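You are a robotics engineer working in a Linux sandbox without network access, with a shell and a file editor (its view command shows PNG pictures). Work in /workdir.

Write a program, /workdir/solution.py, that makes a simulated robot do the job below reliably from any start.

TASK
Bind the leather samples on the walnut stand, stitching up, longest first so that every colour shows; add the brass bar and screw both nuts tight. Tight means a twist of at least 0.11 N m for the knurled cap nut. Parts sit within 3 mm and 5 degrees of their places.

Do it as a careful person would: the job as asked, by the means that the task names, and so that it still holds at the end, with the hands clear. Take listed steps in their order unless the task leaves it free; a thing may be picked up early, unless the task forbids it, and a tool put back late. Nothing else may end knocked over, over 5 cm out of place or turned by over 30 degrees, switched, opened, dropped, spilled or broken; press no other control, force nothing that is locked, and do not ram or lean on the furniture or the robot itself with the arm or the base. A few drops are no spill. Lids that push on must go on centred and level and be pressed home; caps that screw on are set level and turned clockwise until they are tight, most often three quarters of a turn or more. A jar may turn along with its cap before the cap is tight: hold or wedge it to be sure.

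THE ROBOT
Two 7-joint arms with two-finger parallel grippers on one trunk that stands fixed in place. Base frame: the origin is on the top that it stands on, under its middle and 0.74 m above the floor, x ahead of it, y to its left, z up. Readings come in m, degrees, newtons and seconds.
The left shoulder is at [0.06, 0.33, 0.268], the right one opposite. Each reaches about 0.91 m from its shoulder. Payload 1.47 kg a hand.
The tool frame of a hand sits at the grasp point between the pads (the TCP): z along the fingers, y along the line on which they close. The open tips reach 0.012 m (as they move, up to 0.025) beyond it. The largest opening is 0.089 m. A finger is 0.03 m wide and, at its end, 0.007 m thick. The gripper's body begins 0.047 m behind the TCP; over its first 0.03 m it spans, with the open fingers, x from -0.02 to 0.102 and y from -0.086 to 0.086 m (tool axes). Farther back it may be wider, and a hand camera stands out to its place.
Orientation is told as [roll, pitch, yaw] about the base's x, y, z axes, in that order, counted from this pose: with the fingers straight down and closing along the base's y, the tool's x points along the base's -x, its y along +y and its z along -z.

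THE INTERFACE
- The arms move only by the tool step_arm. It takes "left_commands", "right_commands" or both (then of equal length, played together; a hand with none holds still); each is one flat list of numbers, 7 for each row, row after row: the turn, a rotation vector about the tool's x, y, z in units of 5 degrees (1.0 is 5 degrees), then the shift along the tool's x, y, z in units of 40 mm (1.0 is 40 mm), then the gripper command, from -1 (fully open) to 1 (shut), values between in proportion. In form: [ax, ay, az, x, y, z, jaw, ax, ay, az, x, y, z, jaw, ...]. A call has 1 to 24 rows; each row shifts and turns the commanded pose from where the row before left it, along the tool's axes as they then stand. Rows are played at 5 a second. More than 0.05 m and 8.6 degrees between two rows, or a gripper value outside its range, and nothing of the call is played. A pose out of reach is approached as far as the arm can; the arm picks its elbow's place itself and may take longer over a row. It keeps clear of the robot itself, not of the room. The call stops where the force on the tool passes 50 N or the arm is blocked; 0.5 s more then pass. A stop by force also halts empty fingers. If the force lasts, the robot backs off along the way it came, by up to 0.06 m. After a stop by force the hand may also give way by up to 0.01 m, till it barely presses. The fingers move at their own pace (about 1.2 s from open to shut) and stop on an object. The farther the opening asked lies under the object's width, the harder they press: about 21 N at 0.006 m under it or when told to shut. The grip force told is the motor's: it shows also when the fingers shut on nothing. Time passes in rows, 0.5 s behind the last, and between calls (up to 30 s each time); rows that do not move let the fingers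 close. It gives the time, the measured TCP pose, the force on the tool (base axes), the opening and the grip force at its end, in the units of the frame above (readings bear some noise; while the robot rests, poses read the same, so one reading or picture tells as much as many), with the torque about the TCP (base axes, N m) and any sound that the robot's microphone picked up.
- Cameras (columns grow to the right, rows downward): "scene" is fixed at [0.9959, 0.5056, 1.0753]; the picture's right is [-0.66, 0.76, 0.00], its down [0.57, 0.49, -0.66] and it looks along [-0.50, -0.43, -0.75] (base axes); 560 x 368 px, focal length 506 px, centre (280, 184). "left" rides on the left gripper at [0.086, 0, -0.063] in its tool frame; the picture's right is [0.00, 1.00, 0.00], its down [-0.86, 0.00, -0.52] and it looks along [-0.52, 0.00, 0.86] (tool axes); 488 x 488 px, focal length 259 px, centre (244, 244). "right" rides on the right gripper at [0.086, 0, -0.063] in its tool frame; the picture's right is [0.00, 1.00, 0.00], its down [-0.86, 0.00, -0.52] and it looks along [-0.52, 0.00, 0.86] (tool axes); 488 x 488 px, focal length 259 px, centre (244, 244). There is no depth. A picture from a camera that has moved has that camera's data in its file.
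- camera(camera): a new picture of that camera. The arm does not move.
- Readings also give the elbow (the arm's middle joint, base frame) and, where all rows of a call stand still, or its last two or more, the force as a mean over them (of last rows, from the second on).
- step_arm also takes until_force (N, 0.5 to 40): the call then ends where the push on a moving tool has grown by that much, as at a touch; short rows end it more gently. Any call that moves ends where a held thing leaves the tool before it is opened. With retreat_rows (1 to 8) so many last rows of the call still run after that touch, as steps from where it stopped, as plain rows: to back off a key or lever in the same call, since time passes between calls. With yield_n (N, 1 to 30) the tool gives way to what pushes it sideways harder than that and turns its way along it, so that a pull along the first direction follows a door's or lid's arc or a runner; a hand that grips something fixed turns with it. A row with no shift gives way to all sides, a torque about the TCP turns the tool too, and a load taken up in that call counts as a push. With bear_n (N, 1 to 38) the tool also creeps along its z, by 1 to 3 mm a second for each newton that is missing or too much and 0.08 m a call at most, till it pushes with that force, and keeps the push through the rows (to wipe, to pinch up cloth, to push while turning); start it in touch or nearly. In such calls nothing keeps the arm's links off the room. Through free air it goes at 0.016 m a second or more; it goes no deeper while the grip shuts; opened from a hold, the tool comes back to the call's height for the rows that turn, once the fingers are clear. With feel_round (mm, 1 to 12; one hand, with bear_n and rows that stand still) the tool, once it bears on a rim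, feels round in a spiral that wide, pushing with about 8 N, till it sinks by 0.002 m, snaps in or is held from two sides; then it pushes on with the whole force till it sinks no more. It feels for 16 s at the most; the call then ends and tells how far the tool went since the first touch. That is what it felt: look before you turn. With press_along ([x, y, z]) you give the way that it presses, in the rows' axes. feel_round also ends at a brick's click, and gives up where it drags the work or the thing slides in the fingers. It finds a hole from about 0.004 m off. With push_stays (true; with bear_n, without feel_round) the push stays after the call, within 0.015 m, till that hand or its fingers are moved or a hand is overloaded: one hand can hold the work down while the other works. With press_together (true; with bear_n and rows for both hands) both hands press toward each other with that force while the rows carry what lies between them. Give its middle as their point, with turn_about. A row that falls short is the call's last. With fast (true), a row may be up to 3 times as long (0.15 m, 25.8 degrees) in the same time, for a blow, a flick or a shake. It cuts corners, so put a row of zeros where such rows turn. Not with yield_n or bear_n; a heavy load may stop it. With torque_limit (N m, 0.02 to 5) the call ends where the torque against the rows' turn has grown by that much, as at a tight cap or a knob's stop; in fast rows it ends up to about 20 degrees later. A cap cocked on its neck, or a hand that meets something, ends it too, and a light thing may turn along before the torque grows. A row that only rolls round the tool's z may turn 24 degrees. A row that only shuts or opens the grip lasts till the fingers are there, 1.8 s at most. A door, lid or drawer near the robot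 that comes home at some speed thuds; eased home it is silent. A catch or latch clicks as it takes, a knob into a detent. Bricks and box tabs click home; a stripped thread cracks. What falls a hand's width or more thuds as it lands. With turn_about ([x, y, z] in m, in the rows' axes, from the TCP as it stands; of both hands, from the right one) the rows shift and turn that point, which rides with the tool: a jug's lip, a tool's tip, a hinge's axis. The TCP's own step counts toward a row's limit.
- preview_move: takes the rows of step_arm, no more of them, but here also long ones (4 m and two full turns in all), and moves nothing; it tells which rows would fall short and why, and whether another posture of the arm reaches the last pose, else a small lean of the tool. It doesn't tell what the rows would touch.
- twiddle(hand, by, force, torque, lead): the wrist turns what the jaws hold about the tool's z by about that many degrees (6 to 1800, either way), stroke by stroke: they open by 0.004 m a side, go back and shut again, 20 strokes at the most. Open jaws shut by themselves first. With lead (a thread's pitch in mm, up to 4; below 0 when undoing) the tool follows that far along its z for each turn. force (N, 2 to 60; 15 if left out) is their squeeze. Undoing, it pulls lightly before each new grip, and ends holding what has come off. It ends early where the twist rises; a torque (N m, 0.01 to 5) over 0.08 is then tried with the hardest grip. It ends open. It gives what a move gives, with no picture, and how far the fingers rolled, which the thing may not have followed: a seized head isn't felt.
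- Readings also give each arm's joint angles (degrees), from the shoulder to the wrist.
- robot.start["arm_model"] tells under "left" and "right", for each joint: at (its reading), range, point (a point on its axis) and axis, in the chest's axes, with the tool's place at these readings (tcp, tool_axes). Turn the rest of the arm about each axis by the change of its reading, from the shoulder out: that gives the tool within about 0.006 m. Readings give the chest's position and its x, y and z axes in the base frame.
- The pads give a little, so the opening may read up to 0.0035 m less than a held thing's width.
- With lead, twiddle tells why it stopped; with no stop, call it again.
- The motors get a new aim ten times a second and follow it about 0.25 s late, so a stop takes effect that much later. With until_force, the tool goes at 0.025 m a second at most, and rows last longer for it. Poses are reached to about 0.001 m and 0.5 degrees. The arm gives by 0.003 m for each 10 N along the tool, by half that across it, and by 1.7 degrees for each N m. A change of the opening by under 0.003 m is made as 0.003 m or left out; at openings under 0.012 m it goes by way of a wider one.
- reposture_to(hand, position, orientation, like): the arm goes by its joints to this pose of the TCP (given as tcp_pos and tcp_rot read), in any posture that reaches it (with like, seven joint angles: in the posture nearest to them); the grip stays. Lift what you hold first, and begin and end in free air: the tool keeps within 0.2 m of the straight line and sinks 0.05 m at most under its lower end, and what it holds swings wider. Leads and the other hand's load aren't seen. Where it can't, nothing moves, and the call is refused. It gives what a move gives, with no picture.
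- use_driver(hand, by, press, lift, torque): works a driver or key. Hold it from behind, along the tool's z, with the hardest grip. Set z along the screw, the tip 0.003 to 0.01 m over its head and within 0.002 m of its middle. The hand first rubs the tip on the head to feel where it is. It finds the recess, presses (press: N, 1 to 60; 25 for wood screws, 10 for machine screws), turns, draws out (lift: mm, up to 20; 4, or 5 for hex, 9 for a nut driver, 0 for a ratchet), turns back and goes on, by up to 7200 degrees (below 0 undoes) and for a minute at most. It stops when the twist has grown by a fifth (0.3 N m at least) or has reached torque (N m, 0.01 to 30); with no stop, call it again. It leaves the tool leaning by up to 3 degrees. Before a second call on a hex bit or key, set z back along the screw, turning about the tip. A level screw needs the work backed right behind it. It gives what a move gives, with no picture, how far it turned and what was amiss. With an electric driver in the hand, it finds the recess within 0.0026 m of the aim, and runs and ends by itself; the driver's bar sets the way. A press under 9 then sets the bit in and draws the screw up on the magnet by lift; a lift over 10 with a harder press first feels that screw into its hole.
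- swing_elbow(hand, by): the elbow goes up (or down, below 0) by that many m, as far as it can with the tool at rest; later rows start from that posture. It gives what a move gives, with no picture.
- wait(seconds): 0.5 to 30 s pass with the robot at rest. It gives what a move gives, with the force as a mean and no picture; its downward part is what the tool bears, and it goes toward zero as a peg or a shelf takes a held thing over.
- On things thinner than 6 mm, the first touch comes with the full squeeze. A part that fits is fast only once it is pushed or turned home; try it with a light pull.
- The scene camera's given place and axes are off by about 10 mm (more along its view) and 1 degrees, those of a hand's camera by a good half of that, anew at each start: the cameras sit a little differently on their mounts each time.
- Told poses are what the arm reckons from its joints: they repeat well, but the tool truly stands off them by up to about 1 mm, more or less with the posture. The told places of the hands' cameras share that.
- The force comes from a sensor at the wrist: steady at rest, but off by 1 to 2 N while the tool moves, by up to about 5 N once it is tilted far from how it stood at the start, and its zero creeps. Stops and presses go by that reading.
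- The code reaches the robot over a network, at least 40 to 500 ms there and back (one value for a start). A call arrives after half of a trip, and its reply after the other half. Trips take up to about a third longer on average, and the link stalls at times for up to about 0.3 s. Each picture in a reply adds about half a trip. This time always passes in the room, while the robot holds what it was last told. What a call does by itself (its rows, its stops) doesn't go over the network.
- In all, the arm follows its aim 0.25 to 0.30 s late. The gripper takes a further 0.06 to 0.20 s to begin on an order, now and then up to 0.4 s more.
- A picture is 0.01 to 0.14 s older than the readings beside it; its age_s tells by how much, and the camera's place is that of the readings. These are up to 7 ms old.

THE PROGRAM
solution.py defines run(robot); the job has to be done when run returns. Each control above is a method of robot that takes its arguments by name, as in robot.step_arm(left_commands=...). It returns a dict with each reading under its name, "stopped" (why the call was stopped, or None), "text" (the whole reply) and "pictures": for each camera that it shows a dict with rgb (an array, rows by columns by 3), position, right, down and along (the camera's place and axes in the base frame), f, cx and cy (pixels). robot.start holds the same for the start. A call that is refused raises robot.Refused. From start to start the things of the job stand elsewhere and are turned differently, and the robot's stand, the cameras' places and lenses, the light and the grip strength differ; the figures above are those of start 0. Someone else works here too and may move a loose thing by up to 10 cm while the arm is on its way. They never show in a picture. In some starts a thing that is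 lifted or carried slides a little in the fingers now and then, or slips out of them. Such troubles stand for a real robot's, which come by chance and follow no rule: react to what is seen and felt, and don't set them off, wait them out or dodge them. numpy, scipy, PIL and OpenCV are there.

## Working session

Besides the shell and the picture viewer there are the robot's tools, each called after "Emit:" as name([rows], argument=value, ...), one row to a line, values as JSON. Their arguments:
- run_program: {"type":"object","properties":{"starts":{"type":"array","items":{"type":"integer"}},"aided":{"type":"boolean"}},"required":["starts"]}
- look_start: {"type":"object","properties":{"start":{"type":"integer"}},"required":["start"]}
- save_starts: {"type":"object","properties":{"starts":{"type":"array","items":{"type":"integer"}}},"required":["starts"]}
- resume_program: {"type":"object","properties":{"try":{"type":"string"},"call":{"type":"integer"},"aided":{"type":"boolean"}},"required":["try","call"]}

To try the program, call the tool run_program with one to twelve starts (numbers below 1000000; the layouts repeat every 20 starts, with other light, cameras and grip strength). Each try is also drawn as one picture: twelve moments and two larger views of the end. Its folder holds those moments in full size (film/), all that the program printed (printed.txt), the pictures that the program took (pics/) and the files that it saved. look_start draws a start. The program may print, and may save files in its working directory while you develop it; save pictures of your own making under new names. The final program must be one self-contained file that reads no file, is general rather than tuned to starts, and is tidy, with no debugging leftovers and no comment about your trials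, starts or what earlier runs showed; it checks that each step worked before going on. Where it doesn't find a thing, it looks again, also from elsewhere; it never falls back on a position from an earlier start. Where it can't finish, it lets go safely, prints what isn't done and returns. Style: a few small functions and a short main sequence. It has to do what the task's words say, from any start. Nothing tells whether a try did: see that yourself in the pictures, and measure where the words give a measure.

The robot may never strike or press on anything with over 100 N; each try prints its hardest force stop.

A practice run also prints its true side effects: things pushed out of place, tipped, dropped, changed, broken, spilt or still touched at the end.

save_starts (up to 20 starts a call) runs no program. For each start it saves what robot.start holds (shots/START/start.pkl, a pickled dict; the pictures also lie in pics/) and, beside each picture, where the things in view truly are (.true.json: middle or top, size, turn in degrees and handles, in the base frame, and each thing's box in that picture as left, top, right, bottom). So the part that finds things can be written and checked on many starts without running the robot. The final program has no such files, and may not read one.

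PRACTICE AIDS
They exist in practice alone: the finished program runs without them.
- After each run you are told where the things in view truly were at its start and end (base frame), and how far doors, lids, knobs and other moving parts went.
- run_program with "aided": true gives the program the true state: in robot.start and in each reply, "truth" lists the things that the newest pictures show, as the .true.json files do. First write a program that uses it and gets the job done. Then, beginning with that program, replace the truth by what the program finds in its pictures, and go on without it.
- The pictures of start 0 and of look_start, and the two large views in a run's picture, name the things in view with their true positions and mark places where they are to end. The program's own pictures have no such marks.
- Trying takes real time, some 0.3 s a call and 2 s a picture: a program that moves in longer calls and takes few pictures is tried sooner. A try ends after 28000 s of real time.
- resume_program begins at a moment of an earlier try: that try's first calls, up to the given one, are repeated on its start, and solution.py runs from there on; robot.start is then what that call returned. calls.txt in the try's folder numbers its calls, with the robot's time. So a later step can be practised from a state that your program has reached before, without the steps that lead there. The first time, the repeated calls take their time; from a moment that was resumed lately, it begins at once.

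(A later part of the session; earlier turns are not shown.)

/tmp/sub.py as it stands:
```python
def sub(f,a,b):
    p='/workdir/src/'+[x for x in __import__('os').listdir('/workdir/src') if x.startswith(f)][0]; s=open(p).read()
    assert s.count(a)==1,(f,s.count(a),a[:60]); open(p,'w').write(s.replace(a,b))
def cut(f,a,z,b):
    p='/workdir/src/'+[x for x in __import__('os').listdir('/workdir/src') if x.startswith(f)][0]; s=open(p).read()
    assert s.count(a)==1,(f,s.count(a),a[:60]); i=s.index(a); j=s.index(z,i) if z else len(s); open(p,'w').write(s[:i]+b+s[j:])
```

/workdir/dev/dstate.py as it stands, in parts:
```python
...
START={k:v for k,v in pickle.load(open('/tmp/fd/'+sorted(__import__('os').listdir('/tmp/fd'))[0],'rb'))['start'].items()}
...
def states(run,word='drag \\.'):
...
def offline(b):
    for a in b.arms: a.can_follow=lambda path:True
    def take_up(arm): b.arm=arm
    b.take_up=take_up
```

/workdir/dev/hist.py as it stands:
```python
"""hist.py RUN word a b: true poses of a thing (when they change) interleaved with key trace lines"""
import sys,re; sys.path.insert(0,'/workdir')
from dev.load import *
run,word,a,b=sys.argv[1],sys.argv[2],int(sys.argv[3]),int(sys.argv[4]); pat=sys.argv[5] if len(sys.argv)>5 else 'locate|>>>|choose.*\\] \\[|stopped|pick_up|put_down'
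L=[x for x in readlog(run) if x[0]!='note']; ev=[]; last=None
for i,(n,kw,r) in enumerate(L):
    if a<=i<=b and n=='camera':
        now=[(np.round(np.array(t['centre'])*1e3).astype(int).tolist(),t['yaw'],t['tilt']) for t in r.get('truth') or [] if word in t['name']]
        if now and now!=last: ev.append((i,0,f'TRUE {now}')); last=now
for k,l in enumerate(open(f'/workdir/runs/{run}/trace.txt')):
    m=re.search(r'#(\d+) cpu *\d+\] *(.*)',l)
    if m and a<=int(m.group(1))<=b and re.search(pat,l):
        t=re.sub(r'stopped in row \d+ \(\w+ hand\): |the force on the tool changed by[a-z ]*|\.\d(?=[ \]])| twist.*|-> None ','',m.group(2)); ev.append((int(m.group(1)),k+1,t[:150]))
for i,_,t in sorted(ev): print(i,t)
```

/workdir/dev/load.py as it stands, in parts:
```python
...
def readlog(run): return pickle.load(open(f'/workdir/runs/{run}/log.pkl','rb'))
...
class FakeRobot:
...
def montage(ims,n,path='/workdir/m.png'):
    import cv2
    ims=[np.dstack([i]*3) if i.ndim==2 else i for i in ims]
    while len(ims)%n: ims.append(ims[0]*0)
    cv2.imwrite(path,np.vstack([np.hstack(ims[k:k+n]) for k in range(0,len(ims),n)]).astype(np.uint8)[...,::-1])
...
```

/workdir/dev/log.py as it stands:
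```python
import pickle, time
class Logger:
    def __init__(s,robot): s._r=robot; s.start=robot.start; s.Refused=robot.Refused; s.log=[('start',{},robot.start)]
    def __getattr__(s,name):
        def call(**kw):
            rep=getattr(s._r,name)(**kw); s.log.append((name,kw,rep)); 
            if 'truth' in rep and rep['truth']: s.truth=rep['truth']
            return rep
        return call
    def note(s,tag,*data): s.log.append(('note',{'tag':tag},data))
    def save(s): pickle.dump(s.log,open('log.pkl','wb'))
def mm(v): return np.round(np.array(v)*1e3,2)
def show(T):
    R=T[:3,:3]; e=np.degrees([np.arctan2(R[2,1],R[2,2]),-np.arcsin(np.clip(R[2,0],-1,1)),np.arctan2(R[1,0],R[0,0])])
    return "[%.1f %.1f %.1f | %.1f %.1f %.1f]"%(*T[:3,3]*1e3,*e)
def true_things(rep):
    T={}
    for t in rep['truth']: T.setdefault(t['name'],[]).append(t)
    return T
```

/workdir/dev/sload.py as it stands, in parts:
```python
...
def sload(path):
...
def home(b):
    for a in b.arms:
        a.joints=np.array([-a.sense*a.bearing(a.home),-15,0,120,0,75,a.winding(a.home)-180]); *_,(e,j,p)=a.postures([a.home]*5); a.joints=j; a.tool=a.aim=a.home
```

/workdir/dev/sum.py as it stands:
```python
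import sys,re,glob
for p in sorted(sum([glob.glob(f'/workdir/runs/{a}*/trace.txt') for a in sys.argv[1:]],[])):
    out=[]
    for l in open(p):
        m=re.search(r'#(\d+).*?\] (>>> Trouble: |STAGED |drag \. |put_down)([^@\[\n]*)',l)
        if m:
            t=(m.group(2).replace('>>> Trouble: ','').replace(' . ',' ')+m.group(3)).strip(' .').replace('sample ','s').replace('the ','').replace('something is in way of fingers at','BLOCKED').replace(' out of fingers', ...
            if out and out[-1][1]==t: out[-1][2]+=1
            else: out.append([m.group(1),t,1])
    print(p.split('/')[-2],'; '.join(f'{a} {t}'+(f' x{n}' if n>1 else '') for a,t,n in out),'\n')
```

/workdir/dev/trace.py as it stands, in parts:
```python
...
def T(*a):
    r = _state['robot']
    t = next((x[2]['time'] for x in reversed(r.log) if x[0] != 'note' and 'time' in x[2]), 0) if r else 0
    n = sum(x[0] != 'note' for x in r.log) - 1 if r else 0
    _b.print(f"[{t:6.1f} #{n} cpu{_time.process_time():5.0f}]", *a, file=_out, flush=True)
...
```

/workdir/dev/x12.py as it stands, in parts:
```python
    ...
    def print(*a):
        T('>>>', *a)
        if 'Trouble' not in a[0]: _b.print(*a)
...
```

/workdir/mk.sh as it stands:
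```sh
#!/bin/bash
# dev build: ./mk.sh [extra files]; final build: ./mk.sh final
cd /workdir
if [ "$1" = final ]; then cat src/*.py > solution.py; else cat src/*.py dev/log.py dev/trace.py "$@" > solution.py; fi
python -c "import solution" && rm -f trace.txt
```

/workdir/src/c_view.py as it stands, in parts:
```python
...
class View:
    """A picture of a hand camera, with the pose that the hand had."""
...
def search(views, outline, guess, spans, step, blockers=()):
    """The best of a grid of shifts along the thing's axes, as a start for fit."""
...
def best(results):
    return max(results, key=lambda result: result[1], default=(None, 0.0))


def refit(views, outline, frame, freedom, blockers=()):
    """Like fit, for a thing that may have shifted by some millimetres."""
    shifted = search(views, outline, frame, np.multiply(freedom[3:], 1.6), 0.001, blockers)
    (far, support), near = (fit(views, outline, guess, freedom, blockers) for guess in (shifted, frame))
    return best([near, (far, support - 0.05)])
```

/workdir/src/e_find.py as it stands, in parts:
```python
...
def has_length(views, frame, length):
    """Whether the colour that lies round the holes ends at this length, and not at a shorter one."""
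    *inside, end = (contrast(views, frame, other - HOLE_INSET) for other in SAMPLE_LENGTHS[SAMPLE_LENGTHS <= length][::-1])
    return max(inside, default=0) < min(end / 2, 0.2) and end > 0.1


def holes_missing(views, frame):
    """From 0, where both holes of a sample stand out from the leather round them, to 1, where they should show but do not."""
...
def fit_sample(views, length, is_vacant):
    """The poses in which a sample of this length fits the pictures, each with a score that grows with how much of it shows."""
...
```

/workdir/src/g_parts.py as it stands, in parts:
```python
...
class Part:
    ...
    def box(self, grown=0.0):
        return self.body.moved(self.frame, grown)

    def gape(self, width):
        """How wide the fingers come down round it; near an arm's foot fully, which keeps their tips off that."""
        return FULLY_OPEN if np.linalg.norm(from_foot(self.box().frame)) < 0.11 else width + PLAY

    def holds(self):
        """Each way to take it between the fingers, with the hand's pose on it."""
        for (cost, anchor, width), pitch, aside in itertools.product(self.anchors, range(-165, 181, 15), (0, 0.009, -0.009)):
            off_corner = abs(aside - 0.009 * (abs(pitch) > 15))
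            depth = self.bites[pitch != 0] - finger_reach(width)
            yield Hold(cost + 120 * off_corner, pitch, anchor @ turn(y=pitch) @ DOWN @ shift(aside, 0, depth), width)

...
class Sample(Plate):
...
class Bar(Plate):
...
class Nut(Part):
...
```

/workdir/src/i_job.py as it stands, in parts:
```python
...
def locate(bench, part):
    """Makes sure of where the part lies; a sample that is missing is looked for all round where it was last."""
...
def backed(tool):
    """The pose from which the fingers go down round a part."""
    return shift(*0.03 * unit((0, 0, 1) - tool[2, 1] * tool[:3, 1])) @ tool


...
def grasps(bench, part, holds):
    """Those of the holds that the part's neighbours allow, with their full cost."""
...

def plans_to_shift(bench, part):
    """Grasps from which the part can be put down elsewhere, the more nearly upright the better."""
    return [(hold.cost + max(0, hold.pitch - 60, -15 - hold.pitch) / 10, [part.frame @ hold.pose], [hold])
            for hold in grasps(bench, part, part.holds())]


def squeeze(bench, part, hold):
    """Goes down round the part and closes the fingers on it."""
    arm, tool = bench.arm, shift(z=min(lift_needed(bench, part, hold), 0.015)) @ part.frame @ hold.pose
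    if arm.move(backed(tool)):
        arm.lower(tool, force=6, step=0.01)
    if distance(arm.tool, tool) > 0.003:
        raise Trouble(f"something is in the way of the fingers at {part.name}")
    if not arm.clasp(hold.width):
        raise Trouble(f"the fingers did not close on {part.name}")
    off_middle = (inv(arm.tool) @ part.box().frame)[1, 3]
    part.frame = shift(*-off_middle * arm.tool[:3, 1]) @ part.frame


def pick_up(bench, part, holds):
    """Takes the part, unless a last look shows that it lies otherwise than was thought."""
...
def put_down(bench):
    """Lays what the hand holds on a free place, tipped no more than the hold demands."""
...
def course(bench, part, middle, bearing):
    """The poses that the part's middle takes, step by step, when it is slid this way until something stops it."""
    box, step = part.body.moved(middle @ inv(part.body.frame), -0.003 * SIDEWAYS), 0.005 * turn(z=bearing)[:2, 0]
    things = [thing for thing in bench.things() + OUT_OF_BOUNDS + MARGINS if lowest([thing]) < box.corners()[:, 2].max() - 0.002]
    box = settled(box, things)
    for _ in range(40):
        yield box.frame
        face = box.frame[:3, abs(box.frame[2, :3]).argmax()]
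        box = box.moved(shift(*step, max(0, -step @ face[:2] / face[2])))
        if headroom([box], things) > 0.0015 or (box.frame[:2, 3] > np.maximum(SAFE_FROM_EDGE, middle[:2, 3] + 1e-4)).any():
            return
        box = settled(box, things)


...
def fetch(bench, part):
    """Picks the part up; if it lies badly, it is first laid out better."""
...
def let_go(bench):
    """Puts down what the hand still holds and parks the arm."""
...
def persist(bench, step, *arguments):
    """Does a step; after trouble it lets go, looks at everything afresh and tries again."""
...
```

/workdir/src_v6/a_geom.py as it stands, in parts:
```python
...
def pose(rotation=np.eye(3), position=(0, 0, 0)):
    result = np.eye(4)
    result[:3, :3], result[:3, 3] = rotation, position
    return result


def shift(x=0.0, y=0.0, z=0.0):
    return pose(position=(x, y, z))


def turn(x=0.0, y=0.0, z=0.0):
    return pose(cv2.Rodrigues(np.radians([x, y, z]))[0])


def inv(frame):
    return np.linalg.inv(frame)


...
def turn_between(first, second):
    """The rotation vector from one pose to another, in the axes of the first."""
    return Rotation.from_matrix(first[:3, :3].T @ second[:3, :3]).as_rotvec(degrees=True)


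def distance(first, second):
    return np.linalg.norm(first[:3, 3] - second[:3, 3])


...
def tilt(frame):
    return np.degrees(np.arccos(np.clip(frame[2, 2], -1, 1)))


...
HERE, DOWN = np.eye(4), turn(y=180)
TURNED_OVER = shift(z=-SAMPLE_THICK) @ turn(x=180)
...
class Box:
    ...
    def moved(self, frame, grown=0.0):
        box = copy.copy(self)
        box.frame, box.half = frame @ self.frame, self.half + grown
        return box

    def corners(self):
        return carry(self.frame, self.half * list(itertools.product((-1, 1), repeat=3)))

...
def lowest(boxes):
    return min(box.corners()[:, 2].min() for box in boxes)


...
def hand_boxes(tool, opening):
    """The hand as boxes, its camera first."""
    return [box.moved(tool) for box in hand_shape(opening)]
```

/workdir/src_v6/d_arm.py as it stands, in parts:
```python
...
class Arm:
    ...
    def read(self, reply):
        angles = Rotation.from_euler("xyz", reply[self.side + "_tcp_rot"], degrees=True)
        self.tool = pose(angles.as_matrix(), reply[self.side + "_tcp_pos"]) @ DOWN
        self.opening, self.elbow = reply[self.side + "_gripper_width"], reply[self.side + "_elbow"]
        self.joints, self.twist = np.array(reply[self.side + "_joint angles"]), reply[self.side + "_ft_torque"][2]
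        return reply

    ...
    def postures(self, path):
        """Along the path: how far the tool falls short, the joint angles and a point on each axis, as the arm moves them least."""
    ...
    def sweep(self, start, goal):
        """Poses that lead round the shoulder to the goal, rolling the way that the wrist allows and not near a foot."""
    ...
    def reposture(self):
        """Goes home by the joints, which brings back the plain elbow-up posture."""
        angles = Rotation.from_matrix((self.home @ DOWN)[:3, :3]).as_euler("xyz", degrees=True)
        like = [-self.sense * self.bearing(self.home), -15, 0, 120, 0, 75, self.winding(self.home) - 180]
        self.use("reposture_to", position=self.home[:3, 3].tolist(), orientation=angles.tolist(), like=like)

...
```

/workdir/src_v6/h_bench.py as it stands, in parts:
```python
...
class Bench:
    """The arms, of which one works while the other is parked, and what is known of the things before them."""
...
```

```bash
cd /workdir && python - <<'E'
exec(open('/tmp/sub.py').read())
sub('i_','if lowest([thing]) < box.corners()[:, 2].max() - 0.002]','if lowest([thing]) < middle[2, 3] + 0.005]')
E
cat > /tmp/p1.py <<'E'
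exec(open('/workdir/dev/dstate.py').read())
class Stop(Exception): pass
def plan_put(b,s,hold,tool):
    arm=b.arm; arm.load,arm.held,arm.span=s,inv(hold.pose),hold.width; s.frame=None; arm.opening=hold.width
    *_,(e,j,p)=arm.postures(arm.sweep(arm.aim,backed(tool))); arm.joints=j; arm.tool=arm.aim=backed(tool)
    got=[]; ch=b.choose
    def choose(P,o): got.append(ch(P,o)); raise Stop
    b.choose=choose
    try: put_down(b)
    except Stop: pass
    b.choose=ch; held=arm.held; arm.load=None; home(b)
    if not got[0]: return None,None
    tip=np.linalg.norm(turn_between(got[0][2],got[0][1][0]@held)); return got[0],tip
for run in sys.argv[1:]:
    for call,b,s,rest in states('040_start'+run,'bind \\.'):
        if s.frame is None or s.tried or tilt(s.frame)>1 or abs(s.frame[2,3]-0.021)>0.002 or getattr(s,'k',0): continue
        if (run,s.name) in globals().setdefault('done',set()): continue
        done.add((run,s.name)); offline(b); s.frame=s.frame@TURNED_OVER; out=[]
        for _ in range(3):
            p=b.choose(plans_to_shift(b,s),0.067)
            if not p: out.append('no grasp'); break
            side=b.arm.side[0]; q,tip=plan_put(b,s,p[2][0],p[1][0])
            if not q: out.append(f'{side} {p[2][0].pitch} no put'); break
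            up=tilt(q[2])<90; out.append(f'{side} hold {p[2][0].pitch} tip {tip:.0f} {"UP" if up else "down"}'); s.frame=q[2]
            if up: break
        print(run,s.name[7:],' > '.join(out),flush=True)
E
(python /tmp/p1.py 80 82 84 > /tmp/o1 2>&1 & python /tmp/p1.py 88 89 90 > /tmp/o2 2>&1; wait); cat /tmp/o1 /tmp/o2 | tr '\n' ';'
```

```text
80 1 l hold 165 tip 0 down > l hold 165 tip 0 down > l hold 165 tip 0 down;80 2 l hold 165 tip 0 down > l hold 165 tip 0 down > l hold 165 tip 0 down;80 3 l hold 165 tip 0 down > l hold 165 tip 0 down > l hold 165 tip 0 down;80 4 l hold 165 tip 0 down > l hold 165 tip 0 down > l hold 165 tip 0 down;80 5 l hold 165 tip 0 down > l hold 165 tip 0 down > l hold 165 tip 0 down;80 6 l hold 165 tip 0 down > l hold 165 tip 0 down > l hold 165 tip 0 down;80 7 l hold 165 tip 0 down > l hold 165 tip 0 down > l hold 165 tip 0 down;80 8 l hold 165 tip 15 down > l hold 165 tip 0 down > l hold 165 tip 0 down;82 1 l hold 165 tip 0 down > l hold 165 tip 0 down > l hold 165 tip 0 down;82 2 l hold 165 tip 0 down > l hold 165 tip 0 down > l hold 165 tip 0 down;82 4 l hold 165 tip 0 down > l hold 165 tip 0 down > l hold 165 tip 0 down;84 1 l hold 165 tip 0 down > l hold 165 tip 0 down > l hold 165 tip 0 down;84 2 l hold 165 tip 0 down > l hold 165 tip 0 down > l hold 165 tip 0 down;84 3 l hold 165 tip 0 down > l hold 165 tip 0 down > l hold 165 tip 0 down;84 4 l hold 165 tip 0 down > l hold 165 tip 0 down > l hold 165 tip 0 down;84 5 l hold 165 tip 0 down > l hold 165 tip 0 down > l hold 165 tip 0 down;84 6 l hold 165 tip 0 down > l hold 165 tip 0 down > l hold 165 tip 0 down;84 7 l hold 165 tip 0 down > l hold 165 tip 0 down > l hold 165 tip 0 down;88 1 l hold 165 tip 0 down > l hold 165 tip 0 down > l hold 165 tip 0 down;88 2 l hold 165 tip 0 down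 > l hold 165 tip 0 down > l hold 165 tip 0 down;88 3 l hold 165 tip 0 down > l hold 165 tip 0 down > l hold 165 tip 0 down;88 4 l hold 165 tip 0 down > l hold 165 tip 0 down > l hold 165 tip 0 down;88 5 l hold 165 tip 0 down > l hold 165 tip 0 down > l hold 165 tip 0 down;88 6 l hold 165 tip 0 down > l hold 165 tip 0 down > l hold 165 tip 0 down;88 7 l hold 165 tip 0 down > l hold 165 tip 0 down > l hold 165 tip 0 down;88 8 l hold 165 tip 15 down > l hold 165 tip 0 down > l hold 165 tip 0 down;89 2 l hold 165 tip 0 down > l hold 165 tip 0 down > l hold 165 tip 0 down;89 3 l hold 165 tip 0 down > l hold 165 tip 0 down > l hold 165 tip 0 down;89 4 l hold -120 tip 75 UP;89 6 l hold 165 tip 0 down > l hold 165 tip 0 down > l hold 165 tip 0 down;89 7 l hold 165 tip 0 down > l hold 165 tip 0 down > l hold 165 tip 0 down;89 8 l hold 165 tip 0 down > l hold 165 tip 0 down > l hold 165 tip 0 down;90 1 l hold 165 tip 0 down > l hold 165 tip 0 down > l hold 165 tip 0 down;90 2 l hold 165 tip 0 down > l hold 165 tip 0 down > l hold 165 tip 0 down;90 4 l hold 165 tip 0 down > l hold 165 tip 0 down > l hold 165 tip 0 down;90 5 l hold 165 tip 0 down > l hold 165 tip 0 down > l hold 165 tip 0 down;90 6 l hold 165 tip 0 down > l hold 165 tip 0 down > l hold 165 tip 0 down;90 7 l hold 165 tip 0 down > l hold 165 tip 0 down > l hold 165 tip 0 down;90 8 l hold 165 tip 15 down > l hold 165 tip 0 down > l hold 165 tip 0 down;90 9 l hold 165 tip 0 down > l hold 165 tip 0 down > l hold 165 tip 0 down;
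```

```bash
cd /workdir && python - <<'E'
exec(open('/tmp/sub.py').read())
cut('i_','def plans_to_shift','def squeeze','''def least_tip(part, hold):
    """How far the part has to be tipped at the least, when it is put down from this hold to fall upright."""
    for tip in sorted(part.tips, key=abs):
        frame = turn(*tip * hold.pose[:3, 1])
        room = lowest(hand_boxes(frame @ hold.pose, hold.width)[:1]) - lowest([part.body.moved(frame)])
        if tilt(frame @ hold.pose @ DOWN) < 62 and room > 2 * part.body.half[2]:
            return abs(tip)
    return 120


def plans_to_shift(bench, part):
    """Grasps from which the part can be put down elsewhere, the more nearly upright the better."""
    return [(hold.cost + least_tip(part, hold) / 10, [part.frame @ hold.pose], [hold]) for hold in grasps(bench, part, part.holds())]


''')
E
(python /tmp/p1.py 80 82 84 > /tmp/o1 2>&1 & python /tmp/p1.py 88 89 90 > /tmp/o2 2>&1; wait); cat /tmp/o1 /tmp/o2 | sed 's/hold //g; s/tip //g' | tr '\n' ';'; python - <<'E'
exec(open('/workdir/dev/sload.py').read())
for p in (Nut(1),Bar(),Sample(0),Sample(9)):
    d=collections.defaultdict(set)
    for h in p.holds(): d[h.pitch].add(least_tip(p,h))
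    print(p.name,{k:sorted(v) for k,v in d.items() if k%30==0 or k in(-135,-45,-15)})
E
```

```text
80 1 l -120 60 UP;80 2 l -120 60 UP;80 3 r -120 60 UP;80 4 l -120 60 UP;80 5 l -120 60 UP;80 6 r -120 60 UP;80 7 l -120 75 UP;80 8 r -120 60 UP;82 1 l -120 60 UP;82 2 l -120 60 UP;82 4 l -120 60 UP;84 1 l -120 60 UP;84 2 l -120 60 UP;84 3 r -120 60 UP;84 4 l -120 60 UP;84 5 l -120 60 UP;84 6 r -120 60 UP;84 7 l -120 75 UP;88 1 l -120 60 UP;88 2 l -120 60 UP;88 3 r -120 60 UP;88 4 l -120 60 UP;88 5 l -120 75 UP;88 6 r -120 60 UP;88 7 l -120 75 UP;88 8 r -120 60 UP;89 2 l -120 60 UP;89 3 r -120 60 UP;89 4 l -120 60 UP;89 6 l -135 75 UP;89 7 l -120 75 UP;89 8 r -120 60 UP;90 1 l -120 60 UP;90 2 l -120 60 UP;90 4 l -120 60 UP;90 5 l -120 60 UP;90 6 r -120 60 UP;90 7 l -120 75 UP;90 8 r -120 60 UP;90 9 r -120 75 UP;the second nut {-150: [120, 135], -135: [105, 120], -120: [90, 105], -90: [60, 75], -60: [30, 45], -45: [15, 30], -30: [0, 15], -15: [0], 0: [0], 30: [0], 60: [0], 90: [30], 120: [60], 150: [90], 180: [120]}
the bar {-150: [105, 120], -135: [90, 105], -120: [75, 90], -90: [60], -60: [30], -45: [15], -30: [0, 15], -15: [0], 0: [0], 30: [0], 60: [0], 90: [30], 120: [60], 150: [90], 180: [120]}
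sample 1 {-150: [120], -135: [75, 120], -120: [60, 75, 120], -90: [30, 45, 60], -60: [15, 30], -45: [15], -30: [0, 15], -15: [0], 0: [0], 30: [0], 60: [0], 90: [30], 120: [60], 150: [120], 180: [120]}
sample 10 {-150: [120], -135: [120], -120: [75, 120], -90: [45, 60], -60: [30], -45: [15], -30: [0, 15], -15: [0], 0: [0], 30: [0], 60: [0], 90: [30], 120: [60], 150: [120], 180: [120]}
```

```bash
cd /workdir && cat > dev/x13.py <<'E'

LIMIT = 1200
def experiment(robot):
    global stitching, print
    rng = np.random.default_rng(int(robot.start['pictures']['scene']['rgb'].sum()))
    def print(*a):
        T('>>>', *a)
        if 'Trouble' not in a[0]: _b.print(*a)
    bench = Bench(robot); real = stitching
    def forced(bench, part):
        global stitching
        stitching = lambda *a: 0
        try:
            for _ in range(3):
                locate(bench, part)
                if tilt(part.frame) < 90: part.frame = part.frame @ TURNED_OVER
                plan = bench.choose(plans_to_shift(bench, part), part.gape(0.075))
                T('STAGED', part.name, plan[2][0].pitch)
                if pick_up(bench, part, plan[2]): return put_down(bench)
        finally: stitching = real
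    def back(bench, part):
        fetch(bench, part); put_down(bench)
    try:
        for arm in bench.arms[::-1]: arm.reposture()
        for k in (rng.integers(0, 3), rng.integers(3, 7), rng.integers(7, 10)):
            part = bench.samples[k]
            persist(bench, forced, part); persist(bench, back, part)
        print('staged test passed')
    except Trouble: print('Not done:', part.name)
    with contextlib.suppress(Trouble): let_go(bench)
E
./mk.sh dev/x13.py; cp -r src src_v7
```

```text
(no output)
```

Emit:
run_program(starts=[80,82,85,87,89,91], aided=true)

```text
start 80: the program ran to its end; ended at 717 s after 353 calls; force stops 0; side effects: none; picture: runs/041_start80/film.png
truly, at the start (base frame, m): walnut sample stand middle [0.293, 0.058, 0.044], turned 94.0 degrees; black leather sample middle [0.254, 0.242, 0.019], turned 91.0 degrees; red leather sample middle [0.253, -0.066, 0.019], turned 86.0 degrees; blue leather sample middle [0.235, -0.229, 0.019], turned 86.0 degrees; brown leather sample middle [0.238, 0.16, 0.019], turned 91.0 degrees; green leather sample middle [0.23, -0.146, 0.019], turned 86.0 degrees; orange leather sample middle [0.394, -0.159, 0.019], turned 86.0 degrees; grey leather sample middle [0.401, 0.162, 0.019], turned 91.0 degrees; yellow leather sample middle [0.397, -0.241, 0.019], turned 86.0 degrees; pink leather sample middle [0.414, -0.078, 0.019], turned 86.0 degrees; cream leather sample middle [0.414, 0.244, 0.019], turned 91.0 degrees; brass binding bar middle [0.095, 0.075, 0.004], turned 69.0 degrees; knurled cap nut middle [0.445, 0.375, 0.009], turned 2.0 degrees; knurled cap nut middle [0.389, 0.367, 0.009], turned 173.0 degrees; sample board middle [0.322, 0.243, 0.008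], turned 91.0 degrees; short divider middle [0.391, -0.328, 0.025], turned -180.0 degrees
truly, at the end (base frame, m): walnut sample stand middle [0.293, 0.058, 0.044], turned 94.0 degrees; black leather sample middle [0.275, 0.242, 0.019], turned 91.0 degrees; red leather sample middle [0.253, -0.066, 0.019], turned 86.0 degrees; blue leather sample middle [0.235, -0.229, 0.019], turned 86.0 degrees; brown leather sample middle [0.238, 0.16, 0.019], turned 91.0 degrees; green leather sample middle [0.23, -0.146, 0.019], turned 86.0 degrees; orange leather sample middle [0.394, -0.159, 0.019], turned 86.0 degrees; grey leather sample middle [0.391, 0.163, 0.019], turned 91.0 degrees; yellow leather sample middle [0.389, -0.241, 0.019], turned -94.0 degrees; pink leather sample middle [0.414, -0.078, 0.019], turned 86.0 degrees; cream leather sample middle [0.414, 0.244, 0.019], turned 91.0 degrees; brass binding bar middle [0.095, 0.075, 0.004], turned 69.0 degrees; knurled cap nut middle [0.445, 0.375, 0.009], turned 2.0 degrees; knurled cap nut middle [0.389, 0.367, 0.009], turned 173.0 degrees; long divider middle [0.416, -0.62, 0.025], turned 90.0 degrees; letter n type middle [0.287, 0.577, 0.02], turned 90.0 degrees
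staged test passed

start 82: the program ran to its end; ended at 756 s after 437 calls; force stops 0; side effects: none; picture: runs/041_start82/film.png
truly, at the start (base frame, m): walnut sample stand middle [0.27, 0.052, 0.044], turned 97.0 degrees; black leather sample middle [0.23, 0.246, 0.019], turned 90.0 degrees; red leather sample middle [0.22, -0.06, 0.019], turned 90.0 degrees; blue leather sample middle [0.215, -0.224, 0.019], turned 90.0 degrees; brown leather sample middle [0.214, 0.164, 0.019], turned 90.0 degrees; green leather sample middle [0.204, -0.142, 0.019], turned 90.0 degrees; orange leather sample middle [0.368, -0.142, 0.019], turned 90.0 degrees; grey leather sample middle [0.377, 0.164, 0.019], turned 90.0 degrees; yellow leather sample middle [0.377, -0.224, 0.019], turned 90.0 degrees; pink leather sample middle [0.382, -0.06, 0.019], turned 90.0 degrees; cream leather sample middle [0.391, 0.246, 0.019], turned 90.0 degrees; brass binding bar middle [0.212, 0.352, 0.012], turned -141.0 degrees; knurled cap nut middle [0.488, 0.169, 0.007], turned 18.0 degrees; knurled cap nut middle [0.415, 0.066, 0.007], turned 80.0 degrees; short divider middle [0.391, -0.328, 0.025], turned -180.0 degrees; short divider middle [0.391, -0.37, 0.025], turned -180.0 degrees
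truly, at the end (base frame, m): walnut sample stand middle [0.27, 0.052, 0.044], turned 97.0 degrees; black leather sample middle [0.23, 0.246, 0.019], turned 90.0 degrees; red leather sample middle [0.202, -0.06, 0.019], turned 90.0 degrees; blue leather sample middle [0.215, -0.224, 0.019], turned 90.0 degrees; brown leather sample middle [0.214, 0.164, 0.019], turned 90.0 degrees; green leather sample middle [0.218, -0.143, 0.019], turned 90.0 degrees; orange leather sample middle [0.368, -0.142, 0.019], turned 90.0 degrees; grey leather sample middle [0.377, 0.164, 0.019], turned 90.0 degrees; yellow leather sample middle [0.369, -0.224, 0.019], turned 90.0 degrees; pink leather sample middle [0.382, -0.06, 0.019], turned 90.0 degrees; cream leather sample middle [0.391, 0.246, 0.019], turned 90.0 degrees; brass binding bar middle [0.212, 0.352, 0.012], turned -141.0 degrees; knurled cap nut middle [0.488, 0.169, 0.007], turned 18.0 degrees; knurled cap nut middle [0.415, 0.066, 0.007], turned 80.0 degrees; long divider middle [0.416, -0.62, 0.025], turned 90.0 degrees; letter n type middle [0.287, 0.577, 0.02], turned 90.0 degrees
staged test passed

start 85: the program ran to its end; ended at 365 s after 199 calls; force stops 0; side effects: card blue is still touched; picture: runs/041_start85/film.png
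truly, at the start (base frame, m): walnut sample stand middle [0.282, 0.062, 0.044], turned 87.0 degrees; black leather sample middle [0.241, 0.247, 0.019], turned 91.0 degrees; red leather sample middle [0.23, -0.079, 0.019], turned 89.0 degrees; blue leather sample middle [0.222, -0.243, 0.019], turned 89.0 degrees; brown leather sample middle [0.226, 0.164, 0.019], turned 91.0 degrees; green leather sample middle [0.212, -0.161, 0.019], turned 89.0 degrees; orange leather sample middle [0.376, -0.164, 0.019], turned 89.0 degrees; grey leather sample middle [0.39, 0.167, 0.019], turned 91.0 degrees; yellow leather sample middle [0.384, -0.246, 0.019], turned 89.0 degrees; pink leather sample middle [0.391, -0.082, 0.019], turned 89.0 degrees; cream leather sample middle [0.402, 0.249, 0.019], turned 91.0 degrees; brass binding bar middle [0.093, 0.125, 0.004], turned -95.0 degrees; knurled cap nut middle [0.26, 0.351, 0.015], turned -84.0 degrees; knurled cap nut middle [0.177, 0.31, 0.015], turned -13.0 degrees; short divider middle [0.391, -0.328, 0.025], turned -180.0 degrees; short divider middle [0.391, -0.37, 0.025], turned -180.0 degrees
truly, at the end (base frame, m): walnut sample stand middle [0.282, 0.062, 0.044], turned 87.0 degrees; black leather sample middle [0.241, 0.247, 0.019], turned 91.0 degrees; red leather sample middle [0.23, -0.079, 0.019], turned 89.0 degrees; blue leather sample middle [0.228, -0.238, 0.102], turned 91.0 degrees; brown leather sample middle [0.226, 0.164, 0.019], turned 91.0 degrees; green leather sample middle [0.212, -0.161, 0.019], turned 89.0 degrees; orange leather sample middle [0.376, -0.164, 0.019], turned 89.0 degrees; grey leather sample middle [0.39, 0.167, 0.019], turned 91.0 degrees; yellow leather sample middle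 [0.384, -0.246, 0.019], turned 89.0 degrees; pink leather sample middle [0.391, -0.082, 0.019], turned 89.0 degrees; cream leather sample middle [0.402, 0.249, 0.019], turned 91.0 degrees; brass binding bar middle [0.093, 0.125, 0.004], turned -95.0 degrees; knurled cap nut middle [0.26, 0.351, 0.015], turned -84.0 degrees; knurled cap nut middle [0.177, 0.31, 0.015], turned -13.0 degrees; brown dauber middle [0.239, -0.33, 0.058], turned 90.0 degrees; blue dauber middle [0.197, -0.33, 0.058], turned 90.0 degrees
Not done: sample 3

start 87: the program ran to its end; ended at 948 s after 487 calls; force stops 0; side effects: none; picture: runs/041_start87/film.png
truly, at the start (base frame, m): walnut sample stand middle [0.232, 0.069, 0.044], turned 90.0 degrees; black leather sample middle [0.228, 0.245, 0.019], turned 90.0 degrees; red leather sample middle [0.182, -0.034, 0.019], turned 91.0 degrees; blue leather sample middle [0.18, -0.198, 0.019], turned 91.0 degrees; brown leather sample middle [0.212, 0.163, 0.019], turned 90.0 degrees; green leather sample middle [0.167, -0.117, 0.019], turned 91.0 degrees; orange leather sample middle [0.332, -0.113, 0.019], turned 91.0 degrees; grey leather sample middle [0.375, 0.163, 0.019], turned 90.0 degrees; yellow leather sample middle [0.343, -0.195, 0.019], turned 91.0 degrees; pink leather sample middle [0.343, -0.031, 0.019], turned 91.0 degrees; cream leather sample middle [0.388, 0.245, 0.019], turned 90.0 degrees; brass binding bar middle [0.072, 0.149, 0.004], turned -122.0 degrees; knurled cap nut middle [0.269, 0.296, 0.015], turned 75.0 degrees; knurled cap nut middle [0.183, 0.37, 0.011], turned 99.0 degrees; short divider middle [0.391, -0.328, 0.025], turned -180.0 degrees; short divider middle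 [0.391, -0.37, 0.025], turned -180.0 degrees
truly, at the end (base frame, m): walnut sample stand middle [0.232, 0.069, 0.044], turned 90.0 degrees; black leather sample middle [0.245, 0.245, 0.019], turned 90.0 degrees; red leather sample middle [0.182, -0.034, 0.019], turned 91.0 degrees; blue leather sample middle [0.18, -0.198, 0.019], turned 91.0 degrees; brown leather sample middle [0.209, 0.162, 0.019], turned 90.0 degrees; green leather sample middle [0.167, -0.117, 0.019], turned 91.0 degrees; orange leather sample middle [0.343, -0.113, 0.019], turned 91.0 degrees; grey leather sample middle [0.373, 0.162, 0.019], turned 90.0 degrees; yellow leather sample middle [0.343, -0.195, 0.019], turned 91.0 degrees; pink leather sample middle [0.343, -0.031, 0.019], turned 91.0 degrees; cream leather sample middle [0.382, 0.246, 0.019], turned 90.0 degrees; brass binding bar middle [0.072, 0.149, 0.004], turned -122.0 degrees; knurled cap nut middle [0.267, 0.295, 0.015], turned 75.0 degrees; knurled cap nut middle [0.183, 0.37, 0.011], turned 99.0 degrees; long divider middle [0.416, -0.62, 0.025], turned 90.0 degrees; letter n type middle [0.287, 0.577, 0.02], turned 90.0 degrees
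staged test passed

start 89: the program ran to its end; ended at 846 s after 446 calls; force stops 0; side effects: none; picture: runs/041_start89/film.png
truly, at the start (base frame, m): walnut sample stand middle [0.312, 0.046, 0.044], turned 91.0 degrees; black leather sample middle [0.228, 0.245, 0.019], turned 90.0 degrees; red leather sample middle [0.177, -0.076, 0.019], turned 92.0 degrees; blue leather sample middle [0.178, -0.24, 0.019], turned 92.0 degrees; brown leather sample middle [0.211, 0.163, 0.019], turned 90.0 degrees; green leather sample middle [0.164, -0.158, 0.019], turned 92.0 degrees; orange leather sample middle [0.328, -0.152, 0.019], turned 92.0 degrees; grey leather sample middle [0.375, 0.163, 0.019], turned 90.0 degrees; yellow leather sample middle [0.34, -0.234, 0.019], turned 92.0 degrees; pink leather sample middle [0.339, -0.07, 0.019], turned 92.0 degrees; cream leather sample middle [0.388, 0.245, 0.019], turned 90.0 degrees; brass binding bar middle [0.174, 0.363, 0.011], turned 168.0 degrees; knurled cap nut middle [0.47, 0.244, 0.007], turned -68.0 degrees; knurled cap nut middle [0.48, 0.2, 0.007], turned -19.0 degrees; sample board middle [0.296, 0.245, 0.008], turned 90.0 degrees; short divider middle [0.391, -0.328, 0.025], turned -180.0 degrees
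truly, at the end (base frame, m): walnut sample stand middle [0.312, 0.046, 0.044], turned 91.0 degrees; black leather sample middle [0.224, 0.248, 0.019], turned 91.0 degrees; red leather sample middle [0.177, -0.076, 0.019], turned 92.0 degrees; blue leather sample middle [0.204, -0.238, 0.019], turned -89.0 degrees; brown leather sample middle [0.211, 0.163, 0.019], turned 90.0 degrees; green leather sample middle [0.245, 0.248, 0.024], turned 90.0 degrees; orange leather sample middle [0.328, -0.152, 0.019], turned 92.0 degrees; grey leather sample middle [0.375, 0.163, 0.019], turned 90.0 degrees; yellow leather sample middle [0.34, -0.234, 0.019], turned 92.0 degrees; pink leather sample middle [0.332, -0.07, 0.019], turned 92.0 degrees; cream leather sample middle [0.388, 0.245, 0.019], turned 90.0 degrees; brass binding bar middle [0.174, 0.363, 0.011], turned 168.0 degrees; knurled cap nut middle [0.47, 0.244, 0.007], turned -68.0 degrees; knurled cap nut middle [0.48, 0.2, 0.007], turned -19.0 degrees; long divider middle [0.416, -0.62, 0.025], turned 90.0 degrees; letter n type middle [0.287, 0.577, 0.02], turned 90.0 degrees
staged test passed

start 91: the program ran to its end; ended at 1217 s after 639 calls; force stops 0; side effects: none; picture: runs/041_start91/film.png
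truly, at the start (base frame, m): walnut sample stand middle [0.231, 0.046, 0.044], turned 87.0 degrees; black leather sample middle [0.228, 0.245, 0.019], turned 90.0 degrees; red leather sample middle [0.229, -0.074, 0.019], turned 94.0 degrees; blue leather sample middle [0.236, -0.238, 0.019], turned 94.0 degrees; brown leather sample middle [0.211, 0.163, 0.019], turned 90.0 degrees; green leather sample middle [0.219, -0.157, 0.019], turned 94.0 degrees; orange leather sample middle [0.383, -0.145, 0.019], turned 94.0 degrees; grey leather sample middle [0.375, 0.163, 0.019], turned 90.0 degrees; yellow leather sample middle [0.398, -0.226, 0.019], turned 94.0 degrees; pink leather sample middle [0.39, -0.062, 0.019], turned 94.0 degrees; cream leather sample middle [0.388, 0.245, 0.019], turned 90.0 degrees; brass binding bar middle [0.177, 0.347, 0.012], turned -178.0 degrees; knurled cap nut middle [0.019, 0.188, 0.007], turned 101.0 degrees; knurled cap nut middle [0.419, 0.324, 0.015], turned 160.0 degrees; short divider middle [0.391, -0.328, 0.025], turned -180.0 degrees; short divider middle [0.391, -0.37, 0.025], turned -180.0 degrees
truly, at the end (base frame, m): walnut sample stand middle [0.231, 0.046, 0.044], turned 88.0 degrees; black leather sample middle [0.228, 0.245, 0.019], turned 90.0 degrees; red leather sample middle [0.229, -0.074, 0.019], turned 94.0 degrees; blue leather sample middle [0.253, -0.238, 0.019], turned 95.0 degrees; brown leather sample middle [0.195, 0.165, 0.019], turned 90.0 degrees; green leather sample middle [0.219, -0.157, 0.019], turned 94.0 degrees; orange leather sample middle [0.383, -0.145, 0.019], turned 94.0 degrees; grey leather sample middle [0.375, 0.163, 0.019], turned 90.0 degrees; yellow leather sample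 middle [0.407, -0.225, 0.019], turned 95.0 degrees; pink leather sample middle [0.39, -0.062, 0.019], turned 94.0 degrees; cream leather sample middle [0.388, 0.245, 0.019], turned 90.0 degrees; brass binding bar middle [0.177, 0.347, 0.012], turned -178.0 degrees; knurled cap nut middle [0.019, 0.188, 0.007], turned 101.0 degrees; knurled cap nut middle [0.419, 0.324, 0.015], turned 160.0 degrees; long divider middle [0.416, -0.62, 0.025], turned 90.0 degrees; letter n type middle [0.287, 0.577, 0.02], turned 90.0 degrees
staged test passed
```

```bash
cd /workdir && python dev/sum.py 041; python dev/hist.py 041_start85 blue 60 200 'locate|>>>|choose|preview|stopped|pick_up|put_down|use|let_go' | head -50
```

```text
041_start80 75 STAGED s1 -120; 85 put_down; 103 s1 is not where it was; 168 put_down; 187 s1 is not where it was; 241 put_down; 248 STAGED s7 -120; 258 put_down x3; 307 STAGED s8 -120; 316 put_down x2 

041_start82 71 STAGED s2 -120; 80 put_down; 94 s2 is not where it was; 149 put_down x2; 179 STAGED s5 -120; 187 put_down; 201 s5 is not where it was; 254 put_down; 267 s5 is not where it was; 316 put_down; 328 STAGED s8 -120; 337 put_down x2; 372 drag s8; 424 put_down 

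041_start85 71 STAGED s3 -120; 80 put_down x2; 133 s3 is not where it was; 181 put_down; 181 there is no place to put s3 down; 183 put_down; 183 there is no place to put s3 down; 185 put_down; 185 there is no place to put s3 down; 187 put_down; 187 there is no place to put s3 down; 189 put_down; 189 there is no place to put s3 down; 191 put_down; 191 there is no place to put s3 down; 193 put_down; 193 there is no place to put s3 down; 195 put_down; 195 there is no place to put s3 down; 197 put_down; 197 there is no place to put s3 down; 199 put_down 

041_start87 78 STAGED s1 -120; 88 put_down; 106 s1 is not where it was; 161 put_down; 178 s1 is not where it was; 232 put_down; 235 s1 slipped; 290 put_down; 297 STAGED s6 -120; 305 put_down; 318 s6 is not where it was; 380 put_down x2; 414 STAGED s10 -120; 423 put_down x3 

041_start89 66 STAGED s3 -120; 75 put_down; 89 s3 is not where it was; 141 put_down; 160 s3 is not where it was; 213 put_down; 220 STAGED s5 -120; 230 put_down; 249 s5 is not where it was; 302 put_down; 320 s5 is not where it was; 377 put_down; 384 STAGED s9 -120; 393 put_down x3 

041_start91 72 STAGED s3 -120; 81 put_down; 99 s3 is not where it was; 159 put_down; 177 s3 is not where it was; 226 put_down; 233 STAGED s4 -120; 241 put_down; 260 s4 is not where it was; 298 drag s4 x2; 415 put_down x2; 456 s4 is not where it was; 510 put_down; 517 STAGED s8 -120; 526 put_down x2; 577 s8 is not where it was; 625 put_down 

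62 TRUE [([222, -243, 19], 89.0, 0)]
70 locate sample 3 @[170 -242 21 | 0 -0 -0]
71 choose 90 -> right 10.80 [280 -243 34 | 180 -60 179]
80 pick_up -> True sample 3
80 put_down .
81 choose 11 -> right 10.55 [219 -242 132 | 179 44 -0]
86 stopped right [220 -242 132 | 179 45 -0] goal [219 -242 126 | 179 44 -0]
87 locate sample 3 @[187 -242 21 | 0 -0 -0]
92 choose 6 -> left 2.00 [238 -243 36 | 180 0 179] [267 63 49 | 180 0 177]
98 TRUE [([235, -244, 19], -91.0, 180), ([197, -330, 58], 90.0, 0)]
98 pick_up -> False sample 3 @[184 -242 15 | -180 0 -1]
98 locate sample 3 @[184 -242 16 | -180 0 -1]
98 choose 0 -> left NONE
104 choose 90 -> right 10.80 [294 -245 34 | 180 -60 178]
110 TRUE [([235, -244, 19], -91.0, 180)]
114 pick_up -> True sample 3
114 put_down .
115 choose 11 -> right 10.54 [219 -242 132 | -180 44 -0]
120 stopped right [220 -242 132 | 179 44 -0] goal [219 -242 126 | -180 44 -0]
121 locate sample 3 @[187 -242 21 | 0 -0 -0]
127 choose 6 -> left 2.00 [238 -243 36 | 180 0 179] [267 63 49 | 180 0 177]
133 TRUE [([228, -239, 19], 91.0, 0), ([197, -330, 58], 90.0, 0)]
133 >>> Trouble: sample 3 is not where it was.
133 let_go .
147 TRUE [([228, -239, 19], 91.0, 0)]
171 locate sample 3 @[176 -239 21 | 0 -0 1]
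172 choose 6 -> left 0.00 [227 -238 36 | 180 0 -178] [267 64 49 | 180 0 177]
177 TRUE [([228, -239, 19], 91.0, 0), ([197, -330, 58], 90.0, 0)]
181 pick_up -> True sample 3
181 put_down .
181 choose 1 -> left NONE
181 >>> Trouble: there is no place to put sample 3 down.
181 let_go .
183 put_down .
183 choose 1 -> left NONE
183 >>> Trouble: there is no place to put sample 3 down.
183 let_go .
185 put_down .
185 choose 1 -> left NONE
185 >>> Trouble: there is no place to put sample 3 down.
185 let_go .
187 put_down .
187 choose 1 -> left NONE
187 >>> Trouble: there is no place to put sample 3 down.
187 let_go .
189 stopped left None [228 -238 120 | 179 -0 -178] goal [228 -238 136 | 179 -0 -178]
189 put_down .
189 choose 1 -> left NONE
189 >>> Trouble: there is no place to put sample 3 down.
189 let_go .
```

```bash
cd /workdir && grep -E "\]     sample [0-9]+$" runs/041_start*/trace.txt | sed -E 's/runs\/041_start([0-9]+).*(#[0-9]+).*\] +/\1 \2 /' | tr '\n' ';'; echo; python dev/hist.py 041_start89 'green' 225 384 'locate|>>>|choose.*\] \[|choose .* -> \w+ [0-9]{2}|stopped|put_down|sample 1( |$)' | head -50
```

```text
89 #287 sample 1;89 #358 sample 1;
226 TRUE [([164, -158, 19], 92.0, 0)]
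230 put_down .
236 stopped right [187 -156 98 | 179 60 2] goal [188 -157 92 | -179 60 2]
237 locate sample 5 @[139 -158 21 | 0 -0 2]
243 choose 6 -> left 0.00 [179 -157 36 | 180 0 -178] [287 46 59 | 180 -0 -179]
249 TRUE [([162, -155, 19], -90.0, 180)]
249 >>> Trouble: sample 5 is not where it was.
287 sample 1
287 locate sample 5 @[123 -153 21 | -0 -0 -0]
288 choose 6 -> left 0.00 [163 -154 36 | -180 0 179] [287 45 59 | -180 -0 -179]
292 locate sample 5 @[122 -154 16 | 180 -0 -0]
302 put_down .
308 stopped left [254 247 103 | -179 60 0] goal [254 247 91 | -179 60 0]
309 locate sample 5 @[205 247 21 | -0 -0 -0]
314 choose 6 -> right 0.00 [245 247 36 | -180 0 180] [287 45 59 | -180 -0 -179]
320 TRUE [([229, 247, 24], 90.0, 0)]
320 >>> Trouble: sample 5 is not where it was.
358 sample 1
358 locate sample 5 @[186 248 21 | 0 -0 0]
363 choose 6 -> right 0.00 [226 249 36 | 180 0 -179] [287 46 59 | -180 -0 -179]
368 locate sample 5 @[188 247 27 | -0 -0 0]
369 choose 6 -> right 0.00 [228 247 43 | -180 0 -179] [287 46 59 | -180 -0 -179]
377 put_down .
382 stopped right [245 248 42 | 179 0 180] goal [245 247 30 | 179 0 179]
383 locate sample 9 @[320 -70 21 | -0 -0 2]
```

```bash
cd /workdir && cat > /tmp/s1.py <<'E'
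exec(open('/workdir/dev/dstate.py').read())
def surveys(run):
    log=readlog(run); pics=[]
    for i,(n,kw,r) in enumerate(log):
        if n=='wait': last=r
        if n=='camera':
            side=kw['camera']; mount=next(x[2][0] for x in log[i+1:] if x[0]=='note' and x[1]['tag']=='mount')
            pics.append(dict(pic=r['pictures'][side],side=side,pos=last[side+'_tcp_pos'],opening=last[side+'_gripper_width'],truth=r.get('truth') or [],mount=mount))
    group=None
    for l in open(f'/workdir/runs/{run}/trace.txt'):
        if '] survey .' in l: group=[]
        if (m:=re.search(r'picture (\d+) ',l)) and group is not None: group.append(pics[int(m.group(1))-1])
        if 'survey ->' in l and group is not None:
            views=[]; truth={}
            for p in group[:7]:
                a=Arm(FakeRobot(START),p['side']); a.tool=shift(*p['pos']); a.opening=p['opening']; a.mount=group[-1]['mount'] if len(group)==7 else group[9]['mount']; v=View(p['pic'],a); v.rgb=p['pic']['rgb']; views.append(v)
                for t in p['truth']: truth[t['name']]=t
            yield int(re.search(r'#(\d+)',l).group(1)),views,truth; group=None
if __name__=='__main__':
  for run in sys.argv[1:]:
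    out=[]
    for call,views,truth in surveys(run):
        t=truth['black leather sample']; s=Sample(0)
        if t['tilt']: continue
        R=[]
        for yaw in (-90,90):
            g=shift(*t['centre'])@turn(z=t['yaw']+yaw)@inv(s.body.frame); f,sup=refit(views,s.outline,g,(0,0,3,0.005,0.005,0.002)); R.append((sup,holes_missing(views,f),has_length(views,f,s.length)))
        F=best(fit_sample(views,s.length,lambda g:distance(g@s.body.frame,shift(*t['centre']))<0.02))
        out.append('%d: '%call+' '.join('%.2f/%.2f/%d'%r for r in R)+' fit %.2f'%F[1])
    print(run,' | '.join(out[:5]),flush=True)
E
python /tmp/s1.py 041_start89 041_start82 041_start85 041_start91 041_start80
```

```text
041_start89 65: 0.76/0.00/1 0.49/1.00/1 fit 0.61 | 127: 0.68/0.00/1 0.39/1.00/1 fit 0.38 | 198: 0.36/1.00/0 0.20/1.00/0 fit 0.00 | 287: 0.67/0.00/1 0.42/1.00/1 fit 0.34 | 358: 0.74/0.00/0 0.51/1.00/0 fit 0.00
041_start82 70: 0.93/0.00/1 0.46/1.00/1 fit 0.72 | 133: 0.92/0.00/1 0.54/1.00/1 fit 0.75 | 239: 0.91/0.00/1 0.49/1.00/1 fit 0.74 | 306: 0.87/0.00/1 0.44/1.00/1 fit 0.69 | 414: 0.94/0.00/1 0.50/1.00/1 fit 0.74
041_start85 70: 0.82/0.00/1 0.43/1.00/1 fit 0.65 | 171: 0.82/0.00/1 0.41/1.00/1 fit 0.65
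041_start91 71: 0.93/0.00/1 0.48/1.00/1 fit 0.72 | 137: 0.90/0.00/1 0.49/1.00/1 fit 0.70 | 216: 0.82/0.00/1 0.48/1.00/1 fit 0.67 | 298: 0.80/0.00/1 0.42/1.00/1 fit 0.63 | 345: 0.88/0.00/1 0.47/1.00/1 fit 0.67
041_start80 69: 0.79/0.00/1 0.50/1.00/1 fit 0.63 | 225: 0.75/0.00/1 0.46/1.00/1 fit 0.58
```

```bash
cd /workdir && python dev/hist.py 041_start89 'black' 60 300 'sample 1( |$)|put_down|choose .* -> \w+ [0-9]{1,2}\.[0-9]+ \[[^]]*\]$' | grep -v " 0.00 " | head -30; cat > /tmp/s2.py <<'E'
exec(open('/tmp/s1.py').read().split("if __name__")[0])
ims=[]
for call,views,truth in surveys('041_start89'):
    if call in (198,287): ims+=[views[k].rgb for k in (0,2,3)]
montage(ims,3)
E
python /tmp/s2.py
```

```text
61 TRUE [([228, 245, 19], 90.0, 0)]
65 sample 1 @[163 247 14 | -0 -0 -0]
66 choose 66 -> right 8.80 [236 -238 34 | 180 -60 -178]
75 put_down .
76 choose 34 -> right 9.38 [203 -238 115 | 179 60 1]
83 choose 74 -> right 0.67 [195 -239 37 | 180 -30 -178]
89 TRUE [([228, 245, 19], 90.0, 0), ([155, -330, 58], 90.0, 0)]
103 TRUE [([228, 245, 19], 90.0, 0)]
127 sample 1 @[163 247 15 | -0 -0 0]
128 choose 67 -> left 0.59 [181 -231 35 | 180 -15 -174]
132 TRUE [([228, 245, 19], 90.0, 0), ([155, -330, 58], 90.0, 0)]
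133 choose 68 -> left 9.18 [188 -230 34 | -180 -60 -174]
141 put_down .
142 choose 36 -> left 9.31 [231 247 73 | -179 60 0]
160 TRUE [([225, 245, 19], 90.0, 0)]
198 sample 1 @[173 249 17 | -0 -0 5]
213 put_down .
214 choose 18 -> right 5.88 [214 -239 66 | -180 30 1]
220 choose 123 -> right 8.47 [213 -155 34 | -180 -60 -177]
226 TRUE [([224, 249, 19], 91.0, 0)]
230 put_down .
231 choose 29 -> right 9.09 [188 -157 98 | -179 60 2]
287 sample 1
292 TRUE [([224, 249, 19], 91.0, 0), ([155, -330, 58], 90.0, 0)]
293 choose 123 -> left 8.47 [210 -155 34 | -180 -60 179]
298 TRUE [([224, 249, 19], 91.0, 0)]
```

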